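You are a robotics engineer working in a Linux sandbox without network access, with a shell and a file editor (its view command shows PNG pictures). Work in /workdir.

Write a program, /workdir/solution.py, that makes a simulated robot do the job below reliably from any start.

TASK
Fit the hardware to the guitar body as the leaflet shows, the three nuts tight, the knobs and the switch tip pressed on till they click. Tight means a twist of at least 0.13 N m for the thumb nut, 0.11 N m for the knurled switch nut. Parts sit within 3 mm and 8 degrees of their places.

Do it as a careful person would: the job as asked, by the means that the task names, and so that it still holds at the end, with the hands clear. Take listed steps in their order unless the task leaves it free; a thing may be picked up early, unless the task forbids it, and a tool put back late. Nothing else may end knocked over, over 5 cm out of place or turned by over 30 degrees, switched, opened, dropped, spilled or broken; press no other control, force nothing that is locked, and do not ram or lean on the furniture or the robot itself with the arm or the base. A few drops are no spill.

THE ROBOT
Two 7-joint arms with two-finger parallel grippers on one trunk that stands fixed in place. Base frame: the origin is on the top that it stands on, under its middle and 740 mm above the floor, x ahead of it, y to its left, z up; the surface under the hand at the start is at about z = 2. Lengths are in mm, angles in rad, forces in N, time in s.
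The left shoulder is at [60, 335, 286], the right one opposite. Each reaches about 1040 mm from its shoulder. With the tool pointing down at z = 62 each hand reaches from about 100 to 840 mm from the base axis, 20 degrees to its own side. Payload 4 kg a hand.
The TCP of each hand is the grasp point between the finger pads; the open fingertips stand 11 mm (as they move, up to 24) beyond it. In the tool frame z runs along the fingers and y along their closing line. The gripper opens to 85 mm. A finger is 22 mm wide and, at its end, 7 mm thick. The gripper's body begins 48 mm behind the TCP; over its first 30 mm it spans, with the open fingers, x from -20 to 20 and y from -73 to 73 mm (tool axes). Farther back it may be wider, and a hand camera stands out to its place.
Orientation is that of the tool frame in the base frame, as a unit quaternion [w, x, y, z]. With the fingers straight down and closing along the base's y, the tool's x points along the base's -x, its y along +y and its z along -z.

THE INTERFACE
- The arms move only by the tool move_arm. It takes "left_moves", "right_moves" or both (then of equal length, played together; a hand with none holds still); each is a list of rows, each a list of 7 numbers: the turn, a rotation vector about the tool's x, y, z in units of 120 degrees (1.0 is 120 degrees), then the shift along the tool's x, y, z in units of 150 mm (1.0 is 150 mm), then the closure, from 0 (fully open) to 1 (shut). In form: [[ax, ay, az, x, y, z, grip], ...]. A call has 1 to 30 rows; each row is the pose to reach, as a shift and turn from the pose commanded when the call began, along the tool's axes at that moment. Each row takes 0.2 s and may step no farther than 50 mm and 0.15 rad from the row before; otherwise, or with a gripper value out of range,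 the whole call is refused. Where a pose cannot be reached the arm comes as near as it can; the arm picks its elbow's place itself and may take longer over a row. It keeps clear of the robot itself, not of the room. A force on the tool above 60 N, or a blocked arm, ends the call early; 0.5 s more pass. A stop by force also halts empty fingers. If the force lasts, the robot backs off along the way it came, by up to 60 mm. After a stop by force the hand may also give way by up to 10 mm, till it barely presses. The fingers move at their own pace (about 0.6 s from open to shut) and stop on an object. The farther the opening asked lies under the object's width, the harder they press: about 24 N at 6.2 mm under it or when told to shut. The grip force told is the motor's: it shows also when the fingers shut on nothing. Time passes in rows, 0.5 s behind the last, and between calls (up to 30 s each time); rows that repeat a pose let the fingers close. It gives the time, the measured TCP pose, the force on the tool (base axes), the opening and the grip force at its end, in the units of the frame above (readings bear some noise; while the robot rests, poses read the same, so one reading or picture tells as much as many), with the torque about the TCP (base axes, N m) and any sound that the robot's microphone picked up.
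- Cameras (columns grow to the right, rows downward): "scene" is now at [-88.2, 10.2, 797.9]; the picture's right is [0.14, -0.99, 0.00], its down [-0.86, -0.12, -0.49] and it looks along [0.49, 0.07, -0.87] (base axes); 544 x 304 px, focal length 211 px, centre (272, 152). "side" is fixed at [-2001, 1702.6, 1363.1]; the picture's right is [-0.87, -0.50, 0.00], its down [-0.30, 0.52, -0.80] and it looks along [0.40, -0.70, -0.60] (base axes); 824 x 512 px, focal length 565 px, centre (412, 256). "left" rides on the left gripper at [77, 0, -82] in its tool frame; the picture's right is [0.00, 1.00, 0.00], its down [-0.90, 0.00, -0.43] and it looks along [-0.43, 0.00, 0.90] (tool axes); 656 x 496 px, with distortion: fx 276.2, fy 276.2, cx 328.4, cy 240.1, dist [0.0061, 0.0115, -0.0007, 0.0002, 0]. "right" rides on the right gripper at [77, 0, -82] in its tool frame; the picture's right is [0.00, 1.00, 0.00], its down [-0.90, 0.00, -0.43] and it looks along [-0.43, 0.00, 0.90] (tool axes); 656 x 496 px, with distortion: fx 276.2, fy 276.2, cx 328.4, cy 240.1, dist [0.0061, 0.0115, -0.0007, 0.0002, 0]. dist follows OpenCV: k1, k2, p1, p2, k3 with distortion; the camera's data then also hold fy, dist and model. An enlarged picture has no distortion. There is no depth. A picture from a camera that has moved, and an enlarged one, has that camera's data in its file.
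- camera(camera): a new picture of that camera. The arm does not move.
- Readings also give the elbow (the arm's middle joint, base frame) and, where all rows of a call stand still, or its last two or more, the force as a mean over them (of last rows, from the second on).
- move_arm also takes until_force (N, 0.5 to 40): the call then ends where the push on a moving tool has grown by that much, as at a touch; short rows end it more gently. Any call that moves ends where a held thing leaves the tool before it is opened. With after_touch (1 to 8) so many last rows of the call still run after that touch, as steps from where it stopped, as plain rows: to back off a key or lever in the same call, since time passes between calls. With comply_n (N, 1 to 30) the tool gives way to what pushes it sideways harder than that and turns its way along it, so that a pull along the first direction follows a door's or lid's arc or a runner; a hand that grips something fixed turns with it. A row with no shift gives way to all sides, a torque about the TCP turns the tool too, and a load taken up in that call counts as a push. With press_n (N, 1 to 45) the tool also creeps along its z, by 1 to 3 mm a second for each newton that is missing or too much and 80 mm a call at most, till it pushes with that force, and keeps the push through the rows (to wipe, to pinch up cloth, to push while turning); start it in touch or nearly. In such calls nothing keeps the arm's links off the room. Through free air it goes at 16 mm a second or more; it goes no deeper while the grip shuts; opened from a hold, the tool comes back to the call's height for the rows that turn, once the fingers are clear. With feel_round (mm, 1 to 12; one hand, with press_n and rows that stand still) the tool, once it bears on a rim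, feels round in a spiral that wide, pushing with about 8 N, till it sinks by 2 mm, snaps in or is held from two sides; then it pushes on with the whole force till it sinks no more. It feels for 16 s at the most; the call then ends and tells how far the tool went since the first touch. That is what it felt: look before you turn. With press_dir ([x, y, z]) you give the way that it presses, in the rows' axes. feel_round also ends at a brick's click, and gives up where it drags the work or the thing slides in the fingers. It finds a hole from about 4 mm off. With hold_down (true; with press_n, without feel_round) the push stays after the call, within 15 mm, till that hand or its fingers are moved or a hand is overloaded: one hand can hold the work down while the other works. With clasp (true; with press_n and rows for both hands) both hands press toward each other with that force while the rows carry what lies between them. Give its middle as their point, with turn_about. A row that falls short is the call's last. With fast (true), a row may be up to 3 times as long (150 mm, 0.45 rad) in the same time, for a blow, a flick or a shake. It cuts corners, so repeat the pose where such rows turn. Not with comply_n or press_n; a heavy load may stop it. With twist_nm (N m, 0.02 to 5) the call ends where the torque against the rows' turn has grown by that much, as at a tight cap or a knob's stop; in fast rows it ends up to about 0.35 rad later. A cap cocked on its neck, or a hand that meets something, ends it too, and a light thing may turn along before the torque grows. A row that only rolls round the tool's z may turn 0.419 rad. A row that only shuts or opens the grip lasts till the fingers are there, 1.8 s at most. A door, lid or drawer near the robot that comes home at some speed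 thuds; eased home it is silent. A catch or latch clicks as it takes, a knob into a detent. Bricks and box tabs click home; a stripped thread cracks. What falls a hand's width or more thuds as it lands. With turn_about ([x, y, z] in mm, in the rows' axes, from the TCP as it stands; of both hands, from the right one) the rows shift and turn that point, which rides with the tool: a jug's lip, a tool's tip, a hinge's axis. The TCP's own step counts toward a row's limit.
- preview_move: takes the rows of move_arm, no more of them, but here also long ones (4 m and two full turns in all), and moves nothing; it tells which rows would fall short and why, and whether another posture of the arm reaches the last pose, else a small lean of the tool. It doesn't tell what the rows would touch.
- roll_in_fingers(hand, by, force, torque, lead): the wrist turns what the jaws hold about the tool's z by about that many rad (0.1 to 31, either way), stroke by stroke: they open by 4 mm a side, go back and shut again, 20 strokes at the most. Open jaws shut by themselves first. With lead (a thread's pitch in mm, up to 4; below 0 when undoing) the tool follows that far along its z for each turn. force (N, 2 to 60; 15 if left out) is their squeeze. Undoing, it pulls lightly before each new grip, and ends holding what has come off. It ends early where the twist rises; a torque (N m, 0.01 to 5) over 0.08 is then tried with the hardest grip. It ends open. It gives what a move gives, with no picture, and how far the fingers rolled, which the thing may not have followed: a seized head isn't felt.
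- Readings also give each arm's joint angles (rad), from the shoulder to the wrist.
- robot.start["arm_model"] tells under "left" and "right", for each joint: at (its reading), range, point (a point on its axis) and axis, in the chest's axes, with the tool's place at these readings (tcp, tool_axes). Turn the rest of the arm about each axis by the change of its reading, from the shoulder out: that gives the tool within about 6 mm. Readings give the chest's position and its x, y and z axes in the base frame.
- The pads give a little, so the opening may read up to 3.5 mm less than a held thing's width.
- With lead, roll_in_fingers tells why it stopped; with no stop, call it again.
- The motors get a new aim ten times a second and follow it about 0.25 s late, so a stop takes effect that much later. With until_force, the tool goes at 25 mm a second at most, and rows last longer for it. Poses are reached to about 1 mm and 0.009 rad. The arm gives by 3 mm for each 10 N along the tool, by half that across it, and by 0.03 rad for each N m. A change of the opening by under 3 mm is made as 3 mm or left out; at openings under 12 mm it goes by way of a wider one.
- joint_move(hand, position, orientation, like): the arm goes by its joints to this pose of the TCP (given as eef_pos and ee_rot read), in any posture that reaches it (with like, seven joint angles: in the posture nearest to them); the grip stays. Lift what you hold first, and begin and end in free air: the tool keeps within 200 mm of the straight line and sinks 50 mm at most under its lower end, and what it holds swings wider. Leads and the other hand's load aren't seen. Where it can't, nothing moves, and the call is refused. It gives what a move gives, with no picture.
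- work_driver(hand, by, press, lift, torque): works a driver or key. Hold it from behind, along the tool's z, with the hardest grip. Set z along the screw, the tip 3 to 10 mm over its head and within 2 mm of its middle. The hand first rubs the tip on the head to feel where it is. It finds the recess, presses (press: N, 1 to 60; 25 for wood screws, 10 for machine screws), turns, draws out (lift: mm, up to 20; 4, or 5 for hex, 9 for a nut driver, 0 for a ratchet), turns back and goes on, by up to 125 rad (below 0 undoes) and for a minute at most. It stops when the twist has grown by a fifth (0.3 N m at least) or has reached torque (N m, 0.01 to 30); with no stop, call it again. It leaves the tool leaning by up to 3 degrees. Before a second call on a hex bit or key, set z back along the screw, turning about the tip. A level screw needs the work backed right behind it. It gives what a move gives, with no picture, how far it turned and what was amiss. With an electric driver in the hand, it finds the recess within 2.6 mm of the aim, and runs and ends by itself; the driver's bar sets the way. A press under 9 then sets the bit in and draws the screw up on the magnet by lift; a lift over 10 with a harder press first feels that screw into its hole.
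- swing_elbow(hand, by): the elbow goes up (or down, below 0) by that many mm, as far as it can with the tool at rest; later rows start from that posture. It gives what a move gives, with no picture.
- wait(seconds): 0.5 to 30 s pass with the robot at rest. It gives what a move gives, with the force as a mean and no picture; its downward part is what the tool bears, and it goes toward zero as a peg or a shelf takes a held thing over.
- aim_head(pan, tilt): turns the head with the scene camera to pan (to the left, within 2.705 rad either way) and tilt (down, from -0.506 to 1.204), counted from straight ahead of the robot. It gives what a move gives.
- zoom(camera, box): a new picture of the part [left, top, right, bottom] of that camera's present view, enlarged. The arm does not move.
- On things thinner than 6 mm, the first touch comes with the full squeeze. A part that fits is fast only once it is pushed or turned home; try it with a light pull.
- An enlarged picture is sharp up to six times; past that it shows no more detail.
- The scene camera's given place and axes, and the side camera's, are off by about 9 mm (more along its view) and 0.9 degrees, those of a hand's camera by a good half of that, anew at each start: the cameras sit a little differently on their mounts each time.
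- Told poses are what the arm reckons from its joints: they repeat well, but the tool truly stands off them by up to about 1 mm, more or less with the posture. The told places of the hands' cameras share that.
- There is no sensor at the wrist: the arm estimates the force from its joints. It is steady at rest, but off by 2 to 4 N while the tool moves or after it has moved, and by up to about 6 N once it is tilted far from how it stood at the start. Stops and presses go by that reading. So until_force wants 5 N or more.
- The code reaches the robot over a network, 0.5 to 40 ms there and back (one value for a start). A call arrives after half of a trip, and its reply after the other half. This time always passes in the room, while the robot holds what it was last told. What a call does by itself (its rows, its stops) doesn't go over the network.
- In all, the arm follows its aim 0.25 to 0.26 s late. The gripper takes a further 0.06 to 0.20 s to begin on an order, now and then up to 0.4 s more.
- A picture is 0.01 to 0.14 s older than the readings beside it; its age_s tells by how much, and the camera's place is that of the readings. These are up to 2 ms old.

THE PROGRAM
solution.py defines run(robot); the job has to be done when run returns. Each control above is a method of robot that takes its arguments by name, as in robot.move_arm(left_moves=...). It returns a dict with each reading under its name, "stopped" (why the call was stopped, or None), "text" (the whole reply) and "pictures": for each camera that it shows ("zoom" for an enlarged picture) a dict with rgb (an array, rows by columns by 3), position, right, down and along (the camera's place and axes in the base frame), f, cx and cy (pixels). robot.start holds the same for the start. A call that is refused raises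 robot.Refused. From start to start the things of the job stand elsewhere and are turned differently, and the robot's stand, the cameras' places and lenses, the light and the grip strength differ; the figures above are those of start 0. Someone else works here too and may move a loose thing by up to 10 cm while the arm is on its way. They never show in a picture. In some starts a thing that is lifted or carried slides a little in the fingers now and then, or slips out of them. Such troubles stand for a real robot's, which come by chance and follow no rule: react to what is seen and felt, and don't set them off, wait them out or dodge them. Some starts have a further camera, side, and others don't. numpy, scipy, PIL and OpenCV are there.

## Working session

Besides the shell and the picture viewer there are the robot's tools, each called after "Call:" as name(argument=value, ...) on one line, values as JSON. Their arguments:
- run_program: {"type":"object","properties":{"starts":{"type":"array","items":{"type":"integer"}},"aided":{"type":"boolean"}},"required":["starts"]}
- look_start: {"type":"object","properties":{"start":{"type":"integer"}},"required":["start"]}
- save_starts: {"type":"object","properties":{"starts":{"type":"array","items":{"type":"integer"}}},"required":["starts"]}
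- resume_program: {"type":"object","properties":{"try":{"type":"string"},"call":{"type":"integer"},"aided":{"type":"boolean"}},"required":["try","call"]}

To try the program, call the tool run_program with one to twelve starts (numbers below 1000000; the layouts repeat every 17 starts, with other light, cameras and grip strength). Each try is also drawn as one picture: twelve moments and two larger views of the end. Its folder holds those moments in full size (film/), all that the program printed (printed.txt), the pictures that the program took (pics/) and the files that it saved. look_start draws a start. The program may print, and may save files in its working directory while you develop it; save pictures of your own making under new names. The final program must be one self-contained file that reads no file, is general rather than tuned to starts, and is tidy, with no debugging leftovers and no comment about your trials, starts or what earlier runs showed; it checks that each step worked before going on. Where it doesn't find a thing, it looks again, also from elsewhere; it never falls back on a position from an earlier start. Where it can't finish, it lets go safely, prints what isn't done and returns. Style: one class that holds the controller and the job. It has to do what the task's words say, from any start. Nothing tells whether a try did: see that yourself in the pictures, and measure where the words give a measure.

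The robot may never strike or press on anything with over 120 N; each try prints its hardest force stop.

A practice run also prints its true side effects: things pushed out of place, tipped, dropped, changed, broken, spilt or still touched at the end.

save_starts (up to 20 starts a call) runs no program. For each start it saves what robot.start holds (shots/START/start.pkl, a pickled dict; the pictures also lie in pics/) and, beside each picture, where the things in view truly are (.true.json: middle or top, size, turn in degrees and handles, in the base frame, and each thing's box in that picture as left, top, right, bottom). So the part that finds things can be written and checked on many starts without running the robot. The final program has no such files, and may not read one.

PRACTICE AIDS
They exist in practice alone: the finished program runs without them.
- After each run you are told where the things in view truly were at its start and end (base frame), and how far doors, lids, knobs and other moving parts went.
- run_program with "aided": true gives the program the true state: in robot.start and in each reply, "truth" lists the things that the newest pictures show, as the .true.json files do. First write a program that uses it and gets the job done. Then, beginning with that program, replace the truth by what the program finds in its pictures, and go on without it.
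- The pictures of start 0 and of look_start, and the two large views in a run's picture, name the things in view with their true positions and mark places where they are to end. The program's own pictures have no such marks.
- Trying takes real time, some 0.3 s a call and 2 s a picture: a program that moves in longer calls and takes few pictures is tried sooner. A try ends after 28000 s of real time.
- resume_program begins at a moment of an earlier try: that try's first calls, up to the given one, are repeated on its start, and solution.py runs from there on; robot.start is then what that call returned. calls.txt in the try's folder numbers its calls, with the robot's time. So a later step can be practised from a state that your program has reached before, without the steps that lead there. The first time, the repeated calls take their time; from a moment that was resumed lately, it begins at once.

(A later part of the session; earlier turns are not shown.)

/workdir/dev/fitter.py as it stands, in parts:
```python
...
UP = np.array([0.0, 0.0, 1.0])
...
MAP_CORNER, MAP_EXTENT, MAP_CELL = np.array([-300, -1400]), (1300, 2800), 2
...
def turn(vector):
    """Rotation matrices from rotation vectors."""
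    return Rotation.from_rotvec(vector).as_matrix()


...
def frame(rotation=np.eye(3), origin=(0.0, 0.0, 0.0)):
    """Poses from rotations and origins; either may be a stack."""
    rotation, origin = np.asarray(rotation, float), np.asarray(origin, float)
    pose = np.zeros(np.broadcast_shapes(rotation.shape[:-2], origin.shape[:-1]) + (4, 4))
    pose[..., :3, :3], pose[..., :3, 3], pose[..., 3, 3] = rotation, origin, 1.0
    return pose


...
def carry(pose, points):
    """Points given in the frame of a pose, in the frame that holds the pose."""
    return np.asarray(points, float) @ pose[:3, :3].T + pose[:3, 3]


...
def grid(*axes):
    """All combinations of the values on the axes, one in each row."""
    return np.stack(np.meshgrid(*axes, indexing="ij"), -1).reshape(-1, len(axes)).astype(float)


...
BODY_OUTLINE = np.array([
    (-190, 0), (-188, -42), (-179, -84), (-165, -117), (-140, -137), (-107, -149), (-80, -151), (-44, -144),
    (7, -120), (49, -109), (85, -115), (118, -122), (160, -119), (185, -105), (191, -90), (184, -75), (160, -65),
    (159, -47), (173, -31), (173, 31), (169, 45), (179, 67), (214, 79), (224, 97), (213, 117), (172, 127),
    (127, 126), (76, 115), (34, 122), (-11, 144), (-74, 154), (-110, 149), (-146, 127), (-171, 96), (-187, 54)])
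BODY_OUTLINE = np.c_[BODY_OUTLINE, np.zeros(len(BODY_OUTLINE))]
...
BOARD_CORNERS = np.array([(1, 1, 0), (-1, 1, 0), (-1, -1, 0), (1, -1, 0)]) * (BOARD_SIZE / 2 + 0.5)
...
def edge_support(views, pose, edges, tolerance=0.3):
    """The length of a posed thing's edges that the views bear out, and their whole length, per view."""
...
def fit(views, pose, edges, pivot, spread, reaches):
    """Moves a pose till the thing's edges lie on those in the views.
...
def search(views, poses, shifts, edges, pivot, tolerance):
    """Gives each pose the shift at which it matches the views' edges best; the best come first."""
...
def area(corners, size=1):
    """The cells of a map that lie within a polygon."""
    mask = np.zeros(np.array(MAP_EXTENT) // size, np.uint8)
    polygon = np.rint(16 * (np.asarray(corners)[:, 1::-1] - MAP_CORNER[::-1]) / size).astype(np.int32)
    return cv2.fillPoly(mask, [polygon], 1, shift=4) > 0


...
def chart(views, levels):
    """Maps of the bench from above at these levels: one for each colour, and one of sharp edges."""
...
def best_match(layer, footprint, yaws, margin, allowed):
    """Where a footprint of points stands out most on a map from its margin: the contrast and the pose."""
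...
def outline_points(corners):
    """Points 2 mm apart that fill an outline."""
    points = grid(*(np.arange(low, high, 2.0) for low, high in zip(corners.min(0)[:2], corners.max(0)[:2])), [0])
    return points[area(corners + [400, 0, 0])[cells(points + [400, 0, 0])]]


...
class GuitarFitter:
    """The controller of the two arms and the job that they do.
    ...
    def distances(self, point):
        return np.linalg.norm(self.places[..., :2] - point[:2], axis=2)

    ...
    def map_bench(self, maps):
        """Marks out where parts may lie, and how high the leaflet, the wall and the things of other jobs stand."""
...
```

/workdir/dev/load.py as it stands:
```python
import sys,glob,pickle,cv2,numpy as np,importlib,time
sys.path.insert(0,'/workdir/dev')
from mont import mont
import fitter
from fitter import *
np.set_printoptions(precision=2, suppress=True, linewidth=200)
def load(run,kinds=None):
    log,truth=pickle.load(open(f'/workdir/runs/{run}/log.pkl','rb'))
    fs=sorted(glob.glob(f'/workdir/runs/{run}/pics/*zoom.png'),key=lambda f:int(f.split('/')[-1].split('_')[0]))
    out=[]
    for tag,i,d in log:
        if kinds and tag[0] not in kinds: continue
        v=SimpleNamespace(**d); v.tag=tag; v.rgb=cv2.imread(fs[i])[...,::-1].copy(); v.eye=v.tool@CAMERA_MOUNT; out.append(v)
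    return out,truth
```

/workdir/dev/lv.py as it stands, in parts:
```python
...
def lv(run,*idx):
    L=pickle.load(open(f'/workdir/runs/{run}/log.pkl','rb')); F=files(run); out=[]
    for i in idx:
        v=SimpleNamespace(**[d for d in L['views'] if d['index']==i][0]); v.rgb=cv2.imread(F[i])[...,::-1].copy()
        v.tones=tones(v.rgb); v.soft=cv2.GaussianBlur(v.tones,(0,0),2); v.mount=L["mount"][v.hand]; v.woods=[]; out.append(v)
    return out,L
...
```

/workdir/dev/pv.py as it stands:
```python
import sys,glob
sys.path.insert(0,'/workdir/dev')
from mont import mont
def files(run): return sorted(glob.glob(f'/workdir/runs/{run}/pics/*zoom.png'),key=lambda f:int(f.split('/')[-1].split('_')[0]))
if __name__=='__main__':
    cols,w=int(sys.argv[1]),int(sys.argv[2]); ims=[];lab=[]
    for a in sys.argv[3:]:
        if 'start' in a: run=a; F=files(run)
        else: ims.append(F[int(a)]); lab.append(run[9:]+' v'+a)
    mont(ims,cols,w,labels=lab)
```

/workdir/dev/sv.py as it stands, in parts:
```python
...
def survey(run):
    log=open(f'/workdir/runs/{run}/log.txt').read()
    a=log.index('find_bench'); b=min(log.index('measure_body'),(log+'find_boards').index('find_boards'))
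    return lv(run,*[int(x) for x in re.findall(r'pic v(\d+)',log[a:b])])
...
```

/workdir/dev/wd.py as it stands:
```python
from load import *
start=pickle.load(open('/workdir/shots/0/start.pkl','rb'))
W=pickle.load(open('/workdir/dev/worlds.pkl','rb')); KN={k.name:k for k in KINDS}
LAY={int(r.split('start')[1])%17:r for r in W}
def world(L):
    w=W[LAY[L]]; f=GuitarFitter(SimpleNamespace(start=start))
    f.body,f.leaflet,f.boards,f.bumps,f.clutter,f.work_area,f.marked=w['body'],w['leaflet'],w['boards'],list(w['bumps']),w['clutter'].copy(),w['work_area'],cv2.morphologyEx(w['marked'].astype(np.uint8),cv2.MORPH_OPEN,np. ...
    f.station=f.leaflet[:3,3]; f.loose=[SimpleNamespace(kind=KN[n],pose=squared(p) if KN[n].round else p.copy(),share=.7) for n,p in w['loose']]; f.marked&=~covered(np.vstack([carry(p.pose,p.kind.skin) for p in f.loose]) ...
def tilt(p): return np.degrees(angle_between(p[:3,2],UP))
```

Call:
run_program(starts=[402,404], aided=true)

```text
start 402: the program ran to its end; ended at 2721 s after 1330 calls; force stops 0; side effects: none; picture: runs/025_start402/film.png
truly, at the start (base frame, mm): guitar body middle [365.0, 7.0, 37.0], turned -90.0 degrees; humbucker middle [448.0, -405.0, 25.0], turned -129.0 degrees; pickup ring middle [596.0, -292.0, 4.0], turned -150.0 degrees; humbucker middle [187.0, -304.0, 13.0], turned 32.0 degrees; pickup ring middle [378.0, -254.0, 22.0], turned 112.0 degrees; bridge middle [577.0, 315.0, 7.0], turned -153.0 degrees; tailpiece middle [499.0, 335.0, 25.0], turned 0.0 degrees; switch ring middle [483.0, -279.0, 27.0], turned -90.0 degrees; thumb nut middle [462.0, 252.0, 6.0], turned 30.0 degrees; cream tone knob middle [453.0, 367.0, 27.0], turned 81.0 degrees; thumb nut middle [424.0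, 432.0, 6.0], turned -71.0 degrees; cream tone knob middle [324.0, 456.0, 9.0], turned 162.0 degrees; knurled switch nut middle [544.0, -235.0, 4.0], turned 143.0 degrees; switch tip middle [303.0, -331.0, 24.0], turned 125.0 degrees; knob board middle [375.0, 335.0, 9.0], turned -90.0 degrees; guitar leaflet middle [637.0, 43.0, 133.0], turned -90.0 degrees
truly, at the end (base frame, mm): guitar body middle [364.0, 6.0, 37.0], turned -90.0 degrees; humbucker middle [365.0, 24.0, 45.0], turned -90.0 degrees; pickup ring middle [365.0, 23.0, 50.0], turned -90.0 degrees; humbucker middle [365.0, -74.0, 45.0], turned -90.0 degrees; pickup ring middle [365.0, -75.0, 50.0], turned 90.0 degrees; bridge middle [365.0, 68.0, 61.0], turned 90.0 degrees; tailpiece middle [364.0, 114.0, 53.0], turned -90.0 degrees; thumb nut middle [406.0, 114.0, 66.0], turned 47.0 degrees; cream tone knob middle [235.0, 98.0, 57.0], turned 35.0 degrees; thumb nut middle [324.0, 114.0, 66.0], turned 148.0 degrees; cream tone knob middle [257.0, 164.0, 57.0], turned 97.0 degrees; valve shield middle [287.0, 616.0, 56.0], turned -90.0 degrees; patch plug middle [114.0, -769.0, 6.0], turned 4.0 degrees; pilot jewel middle [241.0, 602.0, 38.0], turned -90.0 degrees; amp chassis middle [338.0, 870.0, 59.0], turned -90.0 degrees; valve shield middle [361.0, 616.0, 56.0], turned -90.0 degrees
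pickup ring: it is no longer where it was
Not fitted: black volume knob

start 404: the program ran to its end; ended at 2446 s after 1069 calls; force stops 0; side effects: none; picture: runs/025_start404/film.png
truly, at the start (base frame, mm): guitar body middle [344.0, -7.0, 37.0], turned -88.0 degrees; humbucker middle [171.0, -361.0, 13.0], turned -168.0 degrees; pickup ring middle [467.0, -440.0, 4.0], turned -173.0 degrees; humbucker middle [309.0, -366.0, 31.0], turned -69.0 degrees; pickup ring middle [551.0, -362.0, 15.0], turned 28.0 degrees; bridge post middle [312.0, 246.0, 16.0], turned 102.0 degrees; bridge middle [592.0, 330.0, 7.0], turned -84.0 degrees; tailpiece middle [431.0, 434.0, 10.0], turned 90.0 degrees; switch ring middle [483.0, -279.0, 27.0], turned -90.0 degrees; black volume knob middle [235.0, 401.0, 27.0], turned -100.0 degrees; cream tone knob middle [311.0, 446.0, 9.0], turned -107.0 degrees; black volume knob middle [177.0, 372.0, 9.0], turned -122.0 degrees; cream tone knob middle [481.0, 319.0, 27.0], turned -83.0 degrees; switch tip middle [399.0, -246.0, 23.0], turned 162.0 degrees; guitar leaflet middle [634.0, 10.0, 133.0], turned -90.0 degrees; pickup board middle [375.0, -315.0, 16.0], turned -90.0 degrees
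truly, at the end (base frame, mm): guitar body middle [345.0, -7.0, 37.0], turned -88.0 degrees; humbucker middle [349.0, -87.0, 45.0], turned 92.0 degrees; pickup ring middle [345.0, 12.0, 50.0], turned -88.0 degrees; humbucker middle [345.0, 11.0, 45.0], turned -88.0 degrees; pickup ring middle [349.0, -87.0, 50.0], turned 92.0 degrees; bridge post middle [380.0, 56.0, 48.0], turned -74.0 degrees; bridge middle [343.0, 55.0, 61.0], turned -88.0 degrees; tailpiece middle [341.0, 101.0, 53.0], turned -87.0 degrees; switch ring middle [442.0, -121.0, 47.0], turned -57.0 degrees; thumb nut middle [300.0, 99.0, 66.0], turned -51.0 degrees; black volume knob middle [254.0, 109.0, 57.0], turned -108.0 degrees; cream tone knob middle [231.0, 146.0, 57.0], turned -176.0 degrees; black volume knob middle [251.0, 49.0, 57.0], turned -12.0 degrees; cream tone knob middle [211.0, 79.0, 57.0], turned -132.0 degrees; valve shield middle [287.0, 616.0, 56.0], turned -90.0 degrees; pilot jewel middle [241.0, 602.0, 38.0], turned -90.0 degrees
black volume knob: it is no longer where it was
All parts are fitted.
```

```bash
cd /workdir/dev; for r in 025_start402 025_start404; do echo == $r; grep -E "inspected|!!|^END" ../runs/$r/log.txt | cut -c1-170; done
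```

```text
== 025_start402
   inspected 0.77 [0.82 0.51 0.33] TRUE [365.0, 24.0, 45.0] yaw-90.0 T0 z[32.0, 58.0] home [364.32  24.06  44.73] fast=True
   inspected 0.80 [-0.21 -0.1   0.61] TRUE [365.0, -73.0, 45.0] yaw-90.0 T0 z[32.0, 58.0] home [365.58 -74.74  44.48] fast=True
  !! it is no longer where it was
 !! it is no longer where it was
   inspected 0.75 [0.51 0.21 0.32] TRUE [365.0, 24.0, 50.0] yaw-90.0 T0 z[46.0, 54.0] home [364.78  23.76  49.59] fast=True
   inspected 0.70 [ 1.07 -0.31 -0.49] TRUE [365.0, -74.0, 50.0] yaw90.0 T0 z[46.0, 54.0] home [365.31 -73.9   49.81] fast=True
   inspected 0.65 [-0.16 -0.11  0.51] TRUE [457.0, -112.0, 47.0] yaw-81.0 T0 z[46.0, 48.0] home [ 457.16 -112.34   46.16] fast=True
   inspected 0.61 [0.28 0.1  1.23] TRUE [328.0, 68.0, 48.0] yaw-119.0 T0 z[32.0, 64.0] home [328.18  67.57  48.14] fast=True
   inspected 0.58 [-0.05 -0.2   0.1 ] TRUE [402.0, 68.0, 48.0] yaw20.0 T0 z[32.0, 64.0] home [402.5   67.24  48.12] fast=True
   inspected 0.78 [0.39 0.01 0.1 ] TRUE [365.0, 114.0, 53.0] yaw-90.0 T0 z[46.0, 60.0] home [365.33 113.56  52.42] fast=True
   inspected 0.79 [0.24 0.65 0.18] TRUE [365.0, 68.0, 61.0] yaw90.0 T0 z[54.0, 69.0] home [365.35  67.05  61.14] fast=True
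   inspected 0.62 [0.19 0.17 0.76] TRUE [457.0, -112.0, 52.0] yaw35.0 T0 z[48.0, 56.0] home [ 457.27 -112.67   51.91] fast=True
   inspected 0.61 [0.25 0.21 0.7 ] TRUE [324.0, 114.0, 66.0] yaw147.0 T0 z[60.0, 72.0] home [324.24 113.28  65.13] fast=True
   inspected 0.55 [-0.44  0.5   0.14] TRUE [406.0, 114.0, 66.0] yaw47.0 T0 z[60.0, 72.0] home [406.12 112.9   65.57] fast=True
   inspected 0.66 [ 0.03 -0.01  0.53] TRUE [457.0, -112.0, 68.0] yaw116.0 T0 z[59.0, 77.0] home [ 457.48 -112.84   67.34] fast=True
   inspected 0.55 [-0.28  0.13 -0.05] TRUE [235.0, 98.0, 57.0] yaw35.0 T0 z[49.0, 66.0] home [235.19  96.85  57.68] fast=True
   inspected 0.58 [ 0.27 -0.2  -0.51] TRUE [257.0, 164.0, 57.0] yaw97.0 T0 z[49.0, 66.0] home [257.36 163.06  57.76] fast=True
   inspected 0.61 [-0.25 -0.2   0.37] TRUE [273.0, 66.0, 57.0] yaw63.0 T0 z[49.0, 66.0] home [273.17  65.35  57.09] fast=True
END done 16 t 2720.6 cpu 280.866218616 calls 1330 pics 295
== 025_start404
   inspected 0.81 [-0.4  -0.04  0.6 ] TRUE [344.0, 11.0, 45.0] yaw-88.0 T0 z[32.0, 58.0] home [344.28  10.63  43.49] fast=True
   inspected 0.85 [-0.29  0.12  0.31] TRUE [348.0, -87.0, 45.0] yaw92.0 T0 z[32.0, 58.0] home [349.3  -87.36  44.72] fast=True
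   inspected 0.74 [-0.27  0.82 -0.6 ] TRUE [345.0, 12.0, 50.0] yaw-88.0 T0 z[46.0, 54.0] home [344.44  11.11  49.32] fast=True
   inspected 0.76 [ 0.16  0.32 -0.26] TRUE [349.0, -87.0, 50.0] yaw92.0 T0 z[46.0, 54.0] home [348.49 -86.81  49.09] fast=True
   inspected 0.77 [-0.35  0.28  0.18] TRUE [442.0, -121.0, 47.0] yaw-57.0 T0 z[46.0, 48.0] home [ 441.74 -121.49   45.36] fast=True
   inspected 0.65 [0.64 0.09 0.28] TRUE [305.0, 53.0, 48.0] yaw165.0 T0 z[32.0, 64.0] home [306.65  53.11  48.18] fast=True
   inspected 0.62 [ 0.08  0.35 -0.17] TRUE [380.0, 56.0, 48.0] yaw-74.0 T0 z[32.0, 64.0] home [380.69  55.92  48.37] fast=True
   inspected 0.82 [-0.24  0.38 -0.43] TRUE [341.0, 101.0, 53.0] yaw-87.0 T0 z[46.0, 60.0] home [340.33 100.36  52.12] fast=True
   inspected 0.82 [0.58 0.37 0.28] TRUE [343.0, 55.0, 61.0] yaw-88.0 T0 z[54.0, 69.0] home [343.99  54.7   60.99] fast=True
   inspected 0.56 [0.06 0.08 0.08] TRUE [442.0, -121.0, 52.0] yaw35.0 T0 z[48.0, 56.0] home [ 442.89 -121.54   52.07] fast=True
   inspected 0.65 [-0.68  0.    0.67] TRUE [300.0, 99.0, 66.0] yaw-51.0 T0 z[60.0, 72.0] home [300.01  98.34  64.39] fast=True
   inspected 0.62 [-0.07 -0.11  0.04] TRUE [382.0, 102.0, 66.0] yaw-21.0 T0 z[60.0, 72.0] home [382.02 102.38  64.83] fast=True
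   inspected 0.73 [ 0.1  -0.38  0.44] TRUE [442.0, -121.0, 68.0] yaw69.0 T0 z[59.0, 77.0] home [ 442.45 -121.34   66.2 ] fast=True
   inspected 0.59 [ 0.07  0.04 -0.49] TRUE [211.0, 79.0, 57.0] yaw-132.0 T0 z[49.0, 66.0] home [212.56  79.09  57.22] fast=True
   inspected 0.63 [ 0.27 -1.27 -1.16] TRUE [231.0, 146.0, 57.0] yaw-176.0 T0 z[49.0, 66.0] home [232.02 146.39  57.37] fast=True
   inspected 0.67 [ 0.28 -0.07 -0.32] TRUE [251.0, 49.0, 57.0] yaw-12.0 T0 z[49.0, 66.0] home [251.    48.9   56.89] fast=True
  !! it is no longer where it was
 !! it is no longer where it was
   inspected 0.66 [ 0.21  0.23 -0.17] TRUE [254.0, 109.0, 57.0] yaw-108.0 T0 z[49.0, 66.0] home [254.53 108.92  56.92] fast=True
END done 17 t 2445.8 cpu 187.013978602 calls 1069 pics 233
```

```bash
cd /workdir/dev; sed -n '/^attempt \[step16/,$p' ../runs/025_start402/log.txt | grep -E "^ *(attempt|= \{part|drag|set_down|examined|width|touching|#|= None|pick )" | cut -c1-260 | head -70
```

```text
attempt [step16] #934 t2098.3 cpu162
 drag [{kind=black volume knob pose=<[208.65 391.57  -0.64] z[-0.   -0.01  1.  ] yaw-114.70> merit=48.424 share=0.624}] #934 t2098.3 cpu163
  touching [[208.621 391.51 19.5] 34.425 [22.96 55.43  0.  ] 5] = [right <[208.62 390.26  44.07] z[ 0.    0.22 -0.98] yaw90.00>]
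  #937 move_arm right [8.] -> t2110.2 [208.0, 390.6, 46.0] F[1.3, 0.6, 1.0] M[-0.18, 0.19, 0.23] w34.4 STOP=None {}
  #939 move_arm right [14.] -> t2115.5 [230.8, 445.9, 47.4] F[0.2, -1.2, 0.1] M[0.05, 0.09, 0.12] w0.0 STOP=None {}
    examined nothing for black volume knob at [231.58 446.94   8.36]
attempt [step16] #947 t2123.6 cpu166
     examined TRUE [208.0, 392.0, 9.0] yaw25.0 T0 z[0.0, 18.0] est [208.31 391.64   9.7 ] black volume knob 0.58 z[-0.01  0.02  1.  ]
 drag [{kind=black volume knob pose=<[208.38 391.49   0.7 ] z[-0.01  0.02  1.  ] yaw114.14> merit=41.733 share=0.584}] #959 t2138.1 cpu170
  touching [[208.312 391.638 19.5] 34.425 [22.96 55.43  0.  ] 5] = [right <[208.31 390.38  44.07] z[ 0.    0.22 -0.98] yaw90.00>]
  #962 move_arm right [8.] -> t2148.2 [208.0, 390.5, 45.0] F[0.0, 0.0, -0.9] M[-0.05, 0.09, 0.22] w34.4 STOP=None {}
  #964 move_arm right [14.] -> t2153.4 [230.2, 446.1, 46.1] F[1.2, 1.1, -0.3] M[-0.24, 0.17, 0.29] w0.0 STOP=None {}
    examined nothing for black volume knob at [231.27 447.07   9.7 ]
attempt [step16] #972 t2161.6 cpu173
     examined TRUE [208.0, 392.0, 9.0] yaw25.0 T0 z[0.0, 18.0] est [208.24 391.75   9.04] black volume knob 0.60 z[-0.01  0.01  1.  ]
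 drag [{kind=black volume knob pose=<[208.33 391.62   0.04] z[-0.01  0.01  1.  ] yaw125.21> merit=43.836 share=0.599}] #984 t2176.2 cpu178
  touching [[208.24 391.746 19.5] 34.425 [22.96 55.43  0.  ] 5] = [right <[208.24 390.49  44.07] z[ 0.    0.22 -0.98] yaw90.00>]
  #987 move_arm right [8.] -> t2187.4 [207.9, 391.6, 45.0] F[0.7, 1.7, -0.2] M[-0.22, 0.11, 0.23] w34.4 STOP=None {}
  #989 move_arm right [14.] -> t2192.6 [230.4, 446.5, 46.0] F[0.9, 0.3, -0.4] M[-0.21, 0.13, 0.19] w0.0 STOP=None {}
    examined nothing for black volume knob at [231.2  447.18   9.04]
attempt [step16] #997 t2201.1 cpu181
     examined TRUE [208.0, 392.0, 9.0] yaw25.0 T0 z[0.0, 18.0] est [208.21 391.55   9.01] black volume knob 0.56 z[-0.01  0.01  1.  ]
 drag [{kind=black volume knob pose=<[208.28 391.44   0.01] z[-0.01  0.01  1.  ] yaw125.01> merit=38.358 share=0.556}] #1012 t2220.1 cpu186
  touching [[208.206 391.547 19.5] 34.425 [22.96 55.43  0.  ] 5] = [right <[208.21 390.29  44.07] z[ 0.    0.22 -0.98] yaw90.00>]
  #1015 move_arm right [8.] -> t2229.1 [208.0, 390.4, 44.3] F[0.1, 0.5, -0.1] M[-0.17, 0.15, 0.24] w34.4 STOP=None {}
  #1017 move_arm right [14.] -> t2234.1 [231.5, 446.0, 44.5] F[1.3, 2.0, 0.0] M[-0.23, 0.28, 0.2] w0.0 STOP=None {}
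    examined nothing for black volume knob at [231.17 446.98   9.01]
attempt [step16] #1025 t2242.3 cpu188
     examined TRUE [208.0, 393.0, 9.0] yaw25.0 T0 z[0.0, 18.0] est [208.32 392.08   9.36] black volume knob 0.55 z[-0.01  0.01  1.  ]
 drag [{kind=black volume knob pose=<[208.43 391.98   0.36] z[-0.01  0.01  1.  ] yaw137.29> merit=37.25 share=0.554}] #1037 t2256.5 cpu193
  touching [[208.317 392.084 19.5] 34.425 [22.96 55.43  0.  ] 5] = [right <[208.32 390.83  44.07] z[ 0.    0.22 -0.98] yaw90.00>]
  #1040 move_arm right [8.] -> t2266.9 [208.5, 391.6, 44.5] F[0.0, 0.8, 0.6] M[-0.12, 0.05, 0.32] w34.7 STOP=None {}
  #1042 move_arm right [14.] -> t2272.1 [231.0, 447.4, 45.8] F[1.6, 0.6, -0.8] M[-0.18, 0.31, 0.07] w0.0 STOP=None {}
    examined nothing for black volume knob at [231.28 447.52   9.36]
attempt [step16] #1050 t2280.4 cpu196
     examined TRUE [208.0, 393.0, 9.0] yaw25.0 T0 z[0.0, 18.0] est [208.29 392.54   8.87] black volume knob 0.62 z[-0.01 -0.    1.  ]
 drag [{kind=black volume knob pose=<[208.36 392.58  -0.13] z[-0.01 -0.    1.  ] yaw-144.44> merit=46.8 share=0.619}] #1062 t2295.3 cpu201
  touching [[208.294 392.541 19.5] 34.425 [22.96 55.43  0.  ] 5] = [right <[208.29 391.29  44.07] z[ 0.    0.22 -0.98] yaw90.00>]
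  #1065 move_arm right [8.] -> t2305.9 [208.4, 392.2, 44.1] F[0.5, 1.0, 0.1] M[-0.24, 0.1, 0.18] w34.4 STOP=None {}
  #1067 move_arm right [14.] -> t2311.4 [231.3, 447.5, 44.8] F[1.5, 1.3, -0.6] M[-0.17, 0.15, 0.1] w0.0 STOP=None {}
    examined nothing for black volume knob at [231.26 447.97   8.87]
attempt [step16] #1075 t2319.8 cpu204
     examined TRUE [208.0, 393.0, 9.0] yaw25.0 T0 z[0.0, 18.0] est [208.1  392.41   9.49] black volume knob 0.57 z[-0.01 -0.01  1.  ]
 drag [{kind=black volume knob pose=<[208.2  392.5    0.49] z[-0.01 -0.01  1.  ] yaw-137.28> merit=39.629 share=0.57}] #1087 t2334.7 cpu209
  touching [[208.103 392.413 19.5] 34.425 [22.96 55.43  0.  ] 5] = [right <[208.1  391.16  44.07] z[ 0.    0.22 -0.98] yaw90.00>]
  #1090 move_arm right [8.] -> t2345.2 [208.2, 391.8, 44.8] F[0.6, 0.2, -0.3] M[-0.14, 0.21, 0.29] w34.4 STOP=None {}
  #1092 move_arm right [14.] -> t2350.4 [231.1, 447.3, 45.5] F[0.6, -0.1, -0.5] M[-0.02, 0.14, 0.19] w0.0 STOP=None {}
    examined nothing for black volume knob at [231.06 447.85   9.49]
attempt [step16] #1100 t2358.6 cpu212
     examined TRUE [208.0, 393.0, 9.0] yaw25.0 T0 z[0.0, 18.0] est [208.13 392.34   9.22] black volume knob 0.58 z[-0. -0.  1.]
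 drag [{kind=black volume knob pose=<[208.17 392.39   0.22] z[-0. -0.  1.] yaw-132.03> merit=41.808 share=0.584}] #1112 t2373.5 cpu217
  touching [[208.129 392.341 19.5] 34.425 [22.96 55.43  0.  ] 5] = [right <[208.13 391.09  44.07] z[ 0.    0.22 -0.98] yaw90.00>]
  #1115 move_arm right [8.] -> t2384.0 [208.0, 390.8, 44.8] F[0.3, 0.8, -0.1] M[-0.1, 0.08, 0.27] w34.7 STOP=None {}
  #1117 move_arm right [14.] -> t2389.2 [230.3, 446.7, 45.6] F[-0.2, 0.9, -0.1] M[-0.14, 0.04, 0.11] w0.0 STOP=None {}
    examined nothing for black volume knob at [231.09 447.77   9.22]
attempt [step16] #1125 t2397.5 cpu220
     examined TRUE [208.0, 393.0, 9.0] yaw25.0 T0 z[0.0, 18.0] est [208.05 392.31   9.5 ] black volume knob 0.57 z[-0.01  0.01  1.  ]
 drag [{kind=black volume knob pose=<[208.14 392.25   0.5 ] z[-0.01  0.01  1.  ] yaw146.53> merit=40.047 share=0.573}] #1137 t2412.7 cpu225
  touching [[208.048 392.311 19.5] 34.425 [22.96 55.43  0.  ] 5] = [right <[208.05 391.06  44.07] z[ 0.    0.22 -0.98] yaw90.00>]
  #1140 move_arm right [8.] -> t2422.8 [207.6, 391.1, 44.6] F[-0.9, 2.3, -0.8] M[-0.36, -0.11, 0.04] w34.4 STOP=None {}
  #1142 move_arm right [14.] -> t2428.0 [230.4, 446.6, 46.1] F[0.6, 0.6, -0.3] M[-0.16, 0.06, 0.25] w0.0 STOP=None {}
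    examined nothing for black volume knob at [231.01 447.74   9.5 ]
attempt [step16] #1150 t2436.2 cpu228
     examined TRUE [208.0, 393.0, 9.0] yaw25.0 T0 z[0.0, 18.0] est [208.34 392.25   8.84] black volume knob 0.57 z[-0.01  0.01  1.  ]
 drag [{kind=black volume knob pose=<[208.41 392.14  -0.16] z[-0.01  0.01  1.  ] yaw123.90> merit=38.97 share=0.565}] #1162 t2451.2 cpu233
  touching [[208.335 392.25 19.5] 34.425 [22.96 55.43  0.  ] 5] = [right <[208.34 391.    44.07] z[ 0.    0.22 -0.98] yaw90.00>]
  #1165 move_arm right [8.] -> t2461.2 [207.9, 391.8, 45.1] F[1.9, 0.6, 2.2] M[-0.34, 0.27, 0.24] w34.4 STOP=None {}
  #1167 move_arm right [14.] -> t2466.4 [230.1, 446.9, 46.0] F[-0.6, 0.7, -0.3] M[-0.11, -0.04, 0.1] w0.0 STOP=None {}
    examined nothing for black volume knob at [231.3  447.68   8.84]
attempt [step16] #1175 t2474.6 cpu236
```

View /workdir/runs/025_start402/film.png

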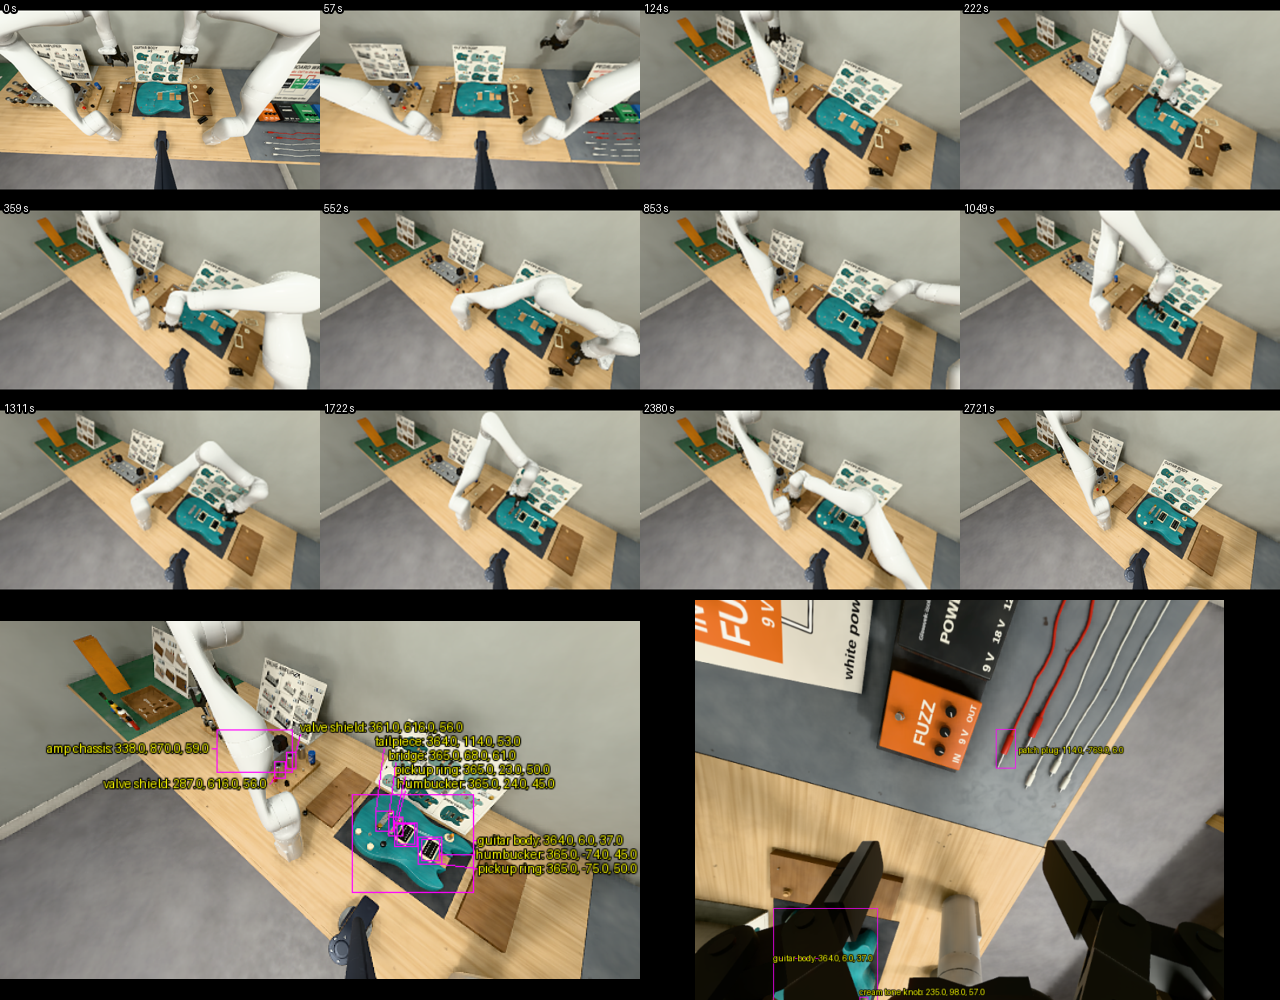

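```bash
cd /workdir/dev; sed -n '/find_boards/,/take_stock/p' ../runs/025_start402/log.txt | grep -E "pic |support board|boards" | cut -c1-330 | head -24; grep -n "boards \[" ../runs/025_start402/log.txt | cut -c1-400; for r in ../runs/02[345]_*; do echo $r $(grep -m1 "boards \[" $r/log.txt | sed -E 's/.*boards (.*) leaflet.*/\1/; s/z\[[^]]*\]//g'); done
```

```text
 find_boards [arr(650, 1400) arr(650, 1400)] #87 t188.3 cpu16
  pic v20 left at [361. 378. 261.] tilt17 aimerr [-0.29 -0.02  0.29] q[-0.6  0.3 -0.6  1.7  0.2  1.4  0.6]
  pic v21 left at [271. 451. 230.] tilt19 aimerr [ 0.67 -0.68  0.43] q[-1.3  0.2 -0.7  2.  -0.   1.3  2. ]
  support board_edges 435/754=0.58
  support board_edges 435/754=0.58
  support board_edges 433/744=0.58
  support board_edges 435/754=0.58
  pic v22 left at [ 439. -232.  231.] tilt17 aimerr [ 1.55  1.32 -0.21] q[ 0.7  0.8 -0.6  1.1  0.4  1.1  0.2]
  pic v23 left at [ 264. -238.  227.] tilt9 aimerr [0.24 0.04 0.12] q[ 1.   0.7 -0.5  1.2  0.4  1.2 -0.1]
  support board_edges 555/869=0.64
  support board_edges 555/869=0.64
  support board_edges 556/869=0.64
  support board_edges 554/869=0.64
  pic v24 left at [348. 172. 138.] tilt9 aimerr [ 0.19 -0.19  1.25] q[-0.2  0.3 -0.7  2.2  0.2  0.5  0.7]
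  pic v25 left at [365.  94. 133.] tilt0 aimerr [-0.26 -0.03 -0.16] q[ 0.2  0.5 -0.6  2.   0.4  0.8  0.4]
  pic v26 left at [337.  36. 127.] tilt9 aimerr [-0.29  0.01  0.3 ] q[ 0.5  0.4 -0.4  2.1  0.2  0.6 -0.3]
  pic v27 left at [322. -84. 126.] tilt9 aimerr [ 0.63  0.41 -0.64] q[ 0.8  0.6 -0.3  1.8  0.3  0.7 -0.6]
   body <[365.56  23.23  45.44] z[ 0. -0.  1.] yaw-90.13> boards [<[340.85 333.58   0.  ] z[-0.  0.  1.] yaw-0.16> <[ 375.56 -316.51   -0.  ] z[-0.  0.  1.] yaw-0.19>] leaflet <[542.  42.   0.] z[0. 0. 1.] yaw-1.00>
42: find_boards [arr(650, 1400) arr(650, 1400)] #87 t188.3 cpu16
62:   body <[365.56  23.23  45.44] z[ 0. -0.  1.] yaw-90.13> boards [<[340.85 333.58   0.  ] z[-0.  0.  1.] yaw-0.16> <[ 375.56 -316.51   -0.  ] z[-0.  0.  1.] yaw-0.19>] leaflet <[542.  42.   0.] z[0. 0. 1.] yaw-1.00>
../runs/023_start374 find_boards [arr(650, 1400) arr(650, 1400)] #91 t204.1 cpu33
../runs/023_start378 find_boards [arr(650, 1400) arr(650, 1400)] #85 t189.1 cpu34
../runs/023_start379 find_boards [arr(650, 1400) arr(650, 1400)] #91 t209.3 cpu34
../runs/023_start382 find_boards [arr(650, 1400) arr(650, 1400)] #81 t181.8 cpu32
../runs/023_start388 find_boards [arr(650, 1400) arr(650, 1400)] #86 t184.4 cpu32
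../runs/023_start390 find_boards [arr(650, 1400) arr(650, 1400)] #84 t205.8 cpu33
../runs/024_start392 find_boards [arr(650, 1400) arr(650, 1400)] #99 t240.2 cpu30
../runs/024_start393 find_boards [arr(650, 1400) arr(650, 1400)] #84 t202.5 cpu32
../runs/024_start397 find_boards [arr(650, 1400) arr(650, 1400)] #93 t221.3 cpu31
../runs/024_start400 find_boards [arr(650, 1400) arr(650, 1400)] #86 t197.1 cpu33
../runs/024_start401 find_boards [arr(650, 1400) arr(650, 1400)] #84 t198.8 cpu32
../runs/025_start402 find_boards [arr(650, 1400) arr(650, 1400)] #87 t188.3 cpu16
../runs/025_start404 find_boards [arr(650, 1400) arr(650, 1400)] #77 t175.0 cpu16
```

```bash
cd /workdir/dev; for r in ../runs/02[345]_* ../runs/016_*; do echo ${r:8} $(grep -m1 " boards \[<" $r/log.txt | sed -E 's/.*boards (.*) leaflet.*/\1/; s/z\[[^]]*\]//g') $(grep "support board" $r/log.txt | head -8| sed 's/.*=//'); done; cat tboard.py lv.py; python3 pv.py 2 800 025_start402 20 21
```

```text
023_start374 [<[ 376.18 -313.26 -0. ] yaw0.08> <[374.86 334.45 -0. ] yaw-0.04>] 0.46 0.46 0.46 0.46 0.53 0.56 0.56 0.56
023_start378 [<[ 395.72 -277.07 -0. ] yaw-0.46> <[375.87 384.12 0. ] yaw-0.04>] 0.57 0.66 0.66 0.66 0.55 0.67 0.67 0.37
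023_start379 [<[272.28 395.93 -0. ] yaw-0.09> <[ 374.66 -264.37 -0. ] yaw0.10>] 0.64 0.64 0.64 0.64 0.60 0.60 0.60 0.60
023_start382 [<[412.21 354.62 -0. ] yaw0.15> <[ 374.43 -315.6 -0. ] yaw-0.07>] 0.79 0.79 0.78 0.79 0.71 0.71 0.71 0.71
023_start388 [<[ 382.24 -897.38 -0. ] yaw2.07> <[ 375.47 -265.49 -0. ] yaw0.03>] 0.66 0.66 0.66 0.66 0.50 0.64 0.64 0.64
023_start390 [<[375.71 135.26 -0. ] yaw-0.07> <[ 375.71 -514.43 -0. ] yaw-0.09>] 0.72 0.71 0.71 0.71 0.62 0.62 0.62 0.62
024_start392 [<[366.37 528.03 0. ] yaw1.34> <[ 396.59 -114.06 -0. ] yaw-1.49>] 0.74 0.74 0.74 0.74 0.77 0.77 0.77 0.77
024_start393 [<[ 395.36 -314.16 -0. ] yaw0.41> <[374.55 334.58 -0. ] yaw-0.09>] 0.61 0.60 0.61 0.61 0.69 0.69 0.69 0.69
024_start397 [<[373.78 435.26 -0. ] yaw0.01> <[ 275.8 -241.5 -0. ] yaw-3.29>] 0.65 0.78 0.78 0.78 0.75 0.75 0.75 0.75
024_start400 [<[357.68 337.59 0. ] yaw-0.47> <[ 365.37 -320.11 -0. ] yaw0.77>] 0.51 0.68 0.68 0.68 0.32 0.58 0.58 0.58
024_start401 [<[ 437.02 -451.3 -0. ] yaw-8.23> <[375.62 234.53 -0. ] yaw-0.10>] 0.62 0.62 0.62 0.62 0.56 0.70 0.70 0.70
025_start402 [<[340.85 333.58 0. ] yaw-0.16> <[ 375.56 -316.51 -0. ] yaw-0.19>] 0.58 0.58 0.58 0.58 0.64 0.64 0.64 0.64
025_start404 [<[377.33 335.88 0. ] yaw-0.01> <[ 376.13 -314.63 -0. ] yaw0.06>] 0.57 0.65 0.40 0.65 0.61 0.61 0.61 0.60
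016_start357 [<[375.67 336.12 -0. ] yaw0.06> <[ 375.32 -313.44 -0. ] yaw0.06>] 0.64 0.64 0.64 0.64 0.56 0.56 0.60 0.60
016_start358 [<[ 395.06 -112.91 -0. ] yaw-1.51> <[364.68 529.13 -0. ] yaw1.33>] 0.72 0.72 0.72 0.72 0.71 0.71 0.71 0.71
016_start360 [<[ 377.22 -208.13 -0. ] yaw-3.04> <[374.33 434.43 -0. ] yaw0.05>] 0.74 0.74 0.74 0.74 0.58 0.71 0.71 0.71
016_start362 [<[ 375.63 -264.16 -0. ] yaw0.10> <[273.52 397.64 -0. ] yaw-0.22>] 0.53 0.53 0.53 0.53 0.28 0.53 0.53 0.53
016_start364 [<[ 374.36 -314.69 -0. ] yaw-0.08> <[404.15 325.64 -0. ] yaw3.96>] 0.77 0.77 0.77 0.77 0.52 0.69 0.69 0.69
016_start365 [<[412.62 354.68 -0. ] yaw0.21> <[ 374.63 -315.79 -0. ] yaw0.02>] 0.76 0.77 0.77 0.77 0.68 0.68 0.68 0.68
016_start369 [<[ 444.56 -351.77 -0. ] yaw-13.26> <[374.67 335.78 0. ] yaw-0.05>] 0.68 0.67 0.67 0.67 0.55 0.65 0.65 0.65
016_start371 [<[ 381.67 -893.55 -0. ] yaw2.18> <[ 374.72 -265.5 0. ] yaw0.10>] 0.57 0.57 0.57 0.57 0.72 0.72 0.72 0.72
from sv import *
from wd import start
part=sys.argv[1]
for run in runs()[int(part[0])::int(part[2])]:
    V,L=survey(run); f=GuitarFitter(SimpleNamespace(start=start)); f.body,f.leaflet=L['body'],L['leaflet']
    maps=chart(V,16.); f.map_bench(maps); beside=~area(carry(f.body,BODY_OUTLINE),MAP_CELL)
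    print(run,end=' '); t=time.process_time(); f.find_boards(V,maps,beside&f.work_area); t=time.process_time()-t
    c,lf=best_match(maps["paper"], grid(np.arange(0, 14, 2), np.arange(-LEAFLET_HALF_WIDTH, LEAFLET_HALF_WIDTH + 1, 2), [0]),np.radians(np.arange(-10, 11)), 14, beside & (f.distances(f.body[:3, 3]) < 480))
    print([ (min((np.linalg.norm(b[:2,3]-o[:2,3]) for o in L['boards']),default=-1).round(1).item(),round(float(np.divide(*edge_support(V,b,board_edges,.6))),2)) for b in f.boards],'cpu %.1f'%t,'leaflet %.2f'%c,lf[:2,3]-L['leaflet'][:2,3],flush=True)
from load import *
from pv import files
def lv(run,*idx):
    L=pickle.load(open(f'/workdir/runs/{run}/log.pkl','rb')); F=files(run); out=[]
    for i in idx:
        v=SimpleNamespace(**[d for d in L['views'] if d['index']==i][0]); v.rgb=cv2.imread(F[i])[...,::-1].copy()
        v.tones=tones(v.rgb); v.soft=cv2.GaussianBlur(v.tones,(0,0),2); v.mount=L["mount"][v.hand]; v.woods=[]; out.append(v)
    return out,L
def draw(v,pose,edges,col=(0,0,255),im=None):
    im=v.rgb[...,::-1].copy() if im is None else im
    for u in trace(v,pose,edges)[1]: cv2.circle(im,tuple((u*16).astype(int)),14,col,-1,cv2.LINE_AA,4)
    return im
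def P(o,z,yaw):
    z=unit(np.array(z,float)); a=np.radians(yaw); x=np.array([np.cos(a),np.sin(a),0]); x[2]=-(x@z)/z[2]; x=unit(x)
    return frame(np.c_[x,np.cross(z,x),z],o)
KN={k.name:k for k in KINDS}
```

View /workdir/pics/a.png

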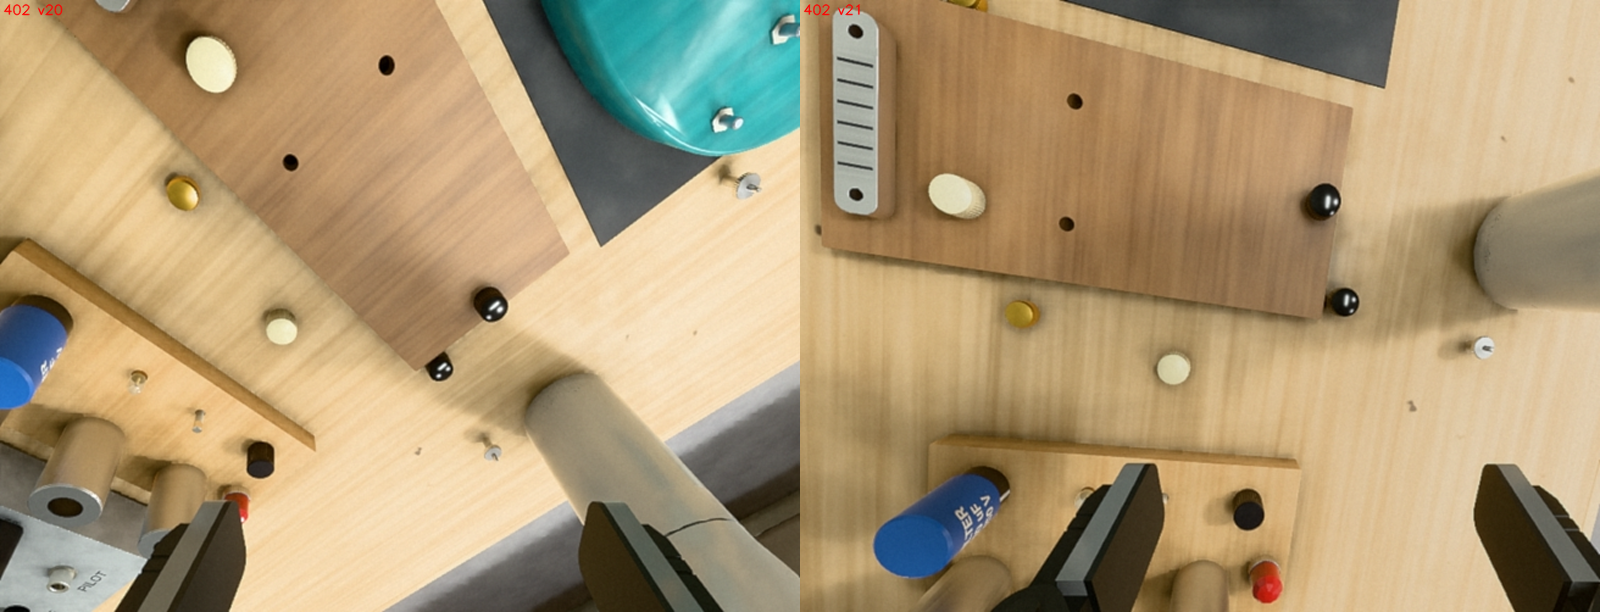

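```bash
cd /workdir/dev; cat sv.py; cat > tb2.py <<'E'
from sv import *
from lv import lv
from wd import start
import re
for run in sys.argv[1:]:
    V,L=survey(run); f=GuitarFitter(SimpleNamespace(start=start)); f.body,f.leaflet=L['body'],L['leaflet']; f.station=f.leaflet[:3,3]
    txt=open(f'/workdir/runs/{run}/log.txt').read(); i0=int(re.search(r'find_boards.*?pic v(\d+)',txt,re.S).group(1))
    maps=chart(V,16.); f.map_bench(maps); allowed=~area(carry(f.body,BODY_OUTLINE),MAP_CELL)&f.work_area
    for k in range(2):
        c,g=best_match(maps['brown'], outline_points(BOARD_CORNERS), np.radians(range(-30, 31, 3)), 12, allowed)
        allowed = allowed & (f.distances(g[:3, 3]) > 200)
        W,_=lv(run,i0+2*k,i0+2*k+1)
        out=[]
        for views in (W,):
            t=time.process_time()
            poses = search(views, g @ frame(turn(np.radians(range(-5, 6))[:, None] * UP)), grid(range(-70, 71, 2), range(-30, 31, 2), [0]), board_edges, np.zeros(3), 2.5)
            fits = [fit(views, pose, board_edges, np.zeros(3), [5, 5, 1e-3, 1e-4, 1e-4, 0.03], [5, 3, 2, 1, 0.7]) for pose in [g, *poses[:3]]]
            out+=[(b[:2,3].round().tolist(),[round(x) for x in edge_support(views,b,board_edges,.6)]) for b in fits]
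        print(run,'guess %.2f'%c,g[:2,3],'was',L['boards'][k][:2,3].round(),out,'%.1f'%(time.process_time()-t),flush=True)
    cv2.imwrite('/workdir/pics/a.png',(255*maps['brown'][150:520,350:1100][::-1,::-1]).astype(np.uint8))
E
export OMP_NUM_THREADS=1 OPENBLAS_NUM_THREADS=1; python3 tb2.py 025_start402
```

```text
from lv import *
import re,os
def runs(): return [os.path.basename(r) for r in sorted(glob.glob('/workdir/runs/01[1-9]_start*')+glob.glob('/workdir/runs/0[2-9]*_start*')) if os.path.exists(r+'/log.pkl')]
def survey(run):
    log=open(f'/workdir/runs/{run}/log.txt').read()
    a=log.index('find_bench'); b=min(log.index('measure_body'),(log+'find_boards').index('find_boards'))
    return lv(run,*[int(x) for x in re.findall(r'pic v(\d+)',log[a:b])])
def truth(run):
    s=int(run.split('start')[1])%17; import json; out={}
    for c in ('scene','left','right','side'):
        p=f'/workdir/shots/{s}/pics/000_{c}.true.json'
        if os.path.exists(p):
            for t in json.load(open(p))['things']: out[(t['name'],tuple(t['centre']))]=t
    return list(out.values())
def logged_parts(run):
    log=open(f'/workdir/runs/{run}/log.txt').read().split('\nattempt')[0]; out=[]
    for m in re.finditer(r'^ *= \{kind=(.*?) pose=<\[(.*?)\] z\[(.*?)\] yaw(\S+)> merit=\S+ share=(\S+)\}\n *examined TRUE \[(.*?)\]',log,re.M):
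        k=KN[m[1]]; pose=P(np.array(m[2].split(),float),np.array(m[3].split(),float)+[0,0,1e-4],float(m[4]))
        if np.linalg.norm(carry(pose,k.middle)-np.array(m[6].split(','),float))<5: out.append(SimpleNamespace(kind=k,pose=pose,share=.7))
    return out
def all_parts(l):
    from wd import world,LAY
    c=[p for r in runs() if int(r.split('start')[1])%17==l for p in logged_parts(r)]+(world(l).loose if l in LAY else [])
    c+=[SimpleNamespace(kind=KN[t['name']],share=.7,pose=frame(turn(np.radians(t['yaw'])*UP),np.array(t['centre'])-KN[t['name']].middle)) for t in truth(f'x_start{l}') if t['name'] in KN]
    out=[]
    for p in c:
        if all(np.linalg.norm(carry(p.pose,p.kind.middle)-carry(q.pose,q.kind.middle))>9 for q in out) and sum(q.kind is p.kind for q in out)<p.kind.count: out.append(p)
    return out
025_start402 guess 0.63 [340. 334.] was [341. 334.] [([341.0, 334.0], [435, 754]), ([341.0, 334.0], [435, 754]), ([349.0, 334.0], [433, 744]), ([341.0, 334.0], [435, 754])] 0.4
025_start402 guess 0.61 [ 380. -318.] was [ 376. -317.] [([376.0, -317.0], [555, 869]), ([376.0, -317.0], [555, 869]), ([376.0, -317.0], [556, 869]), ([376.0, -317.0], [554, 869])] 0.4
```

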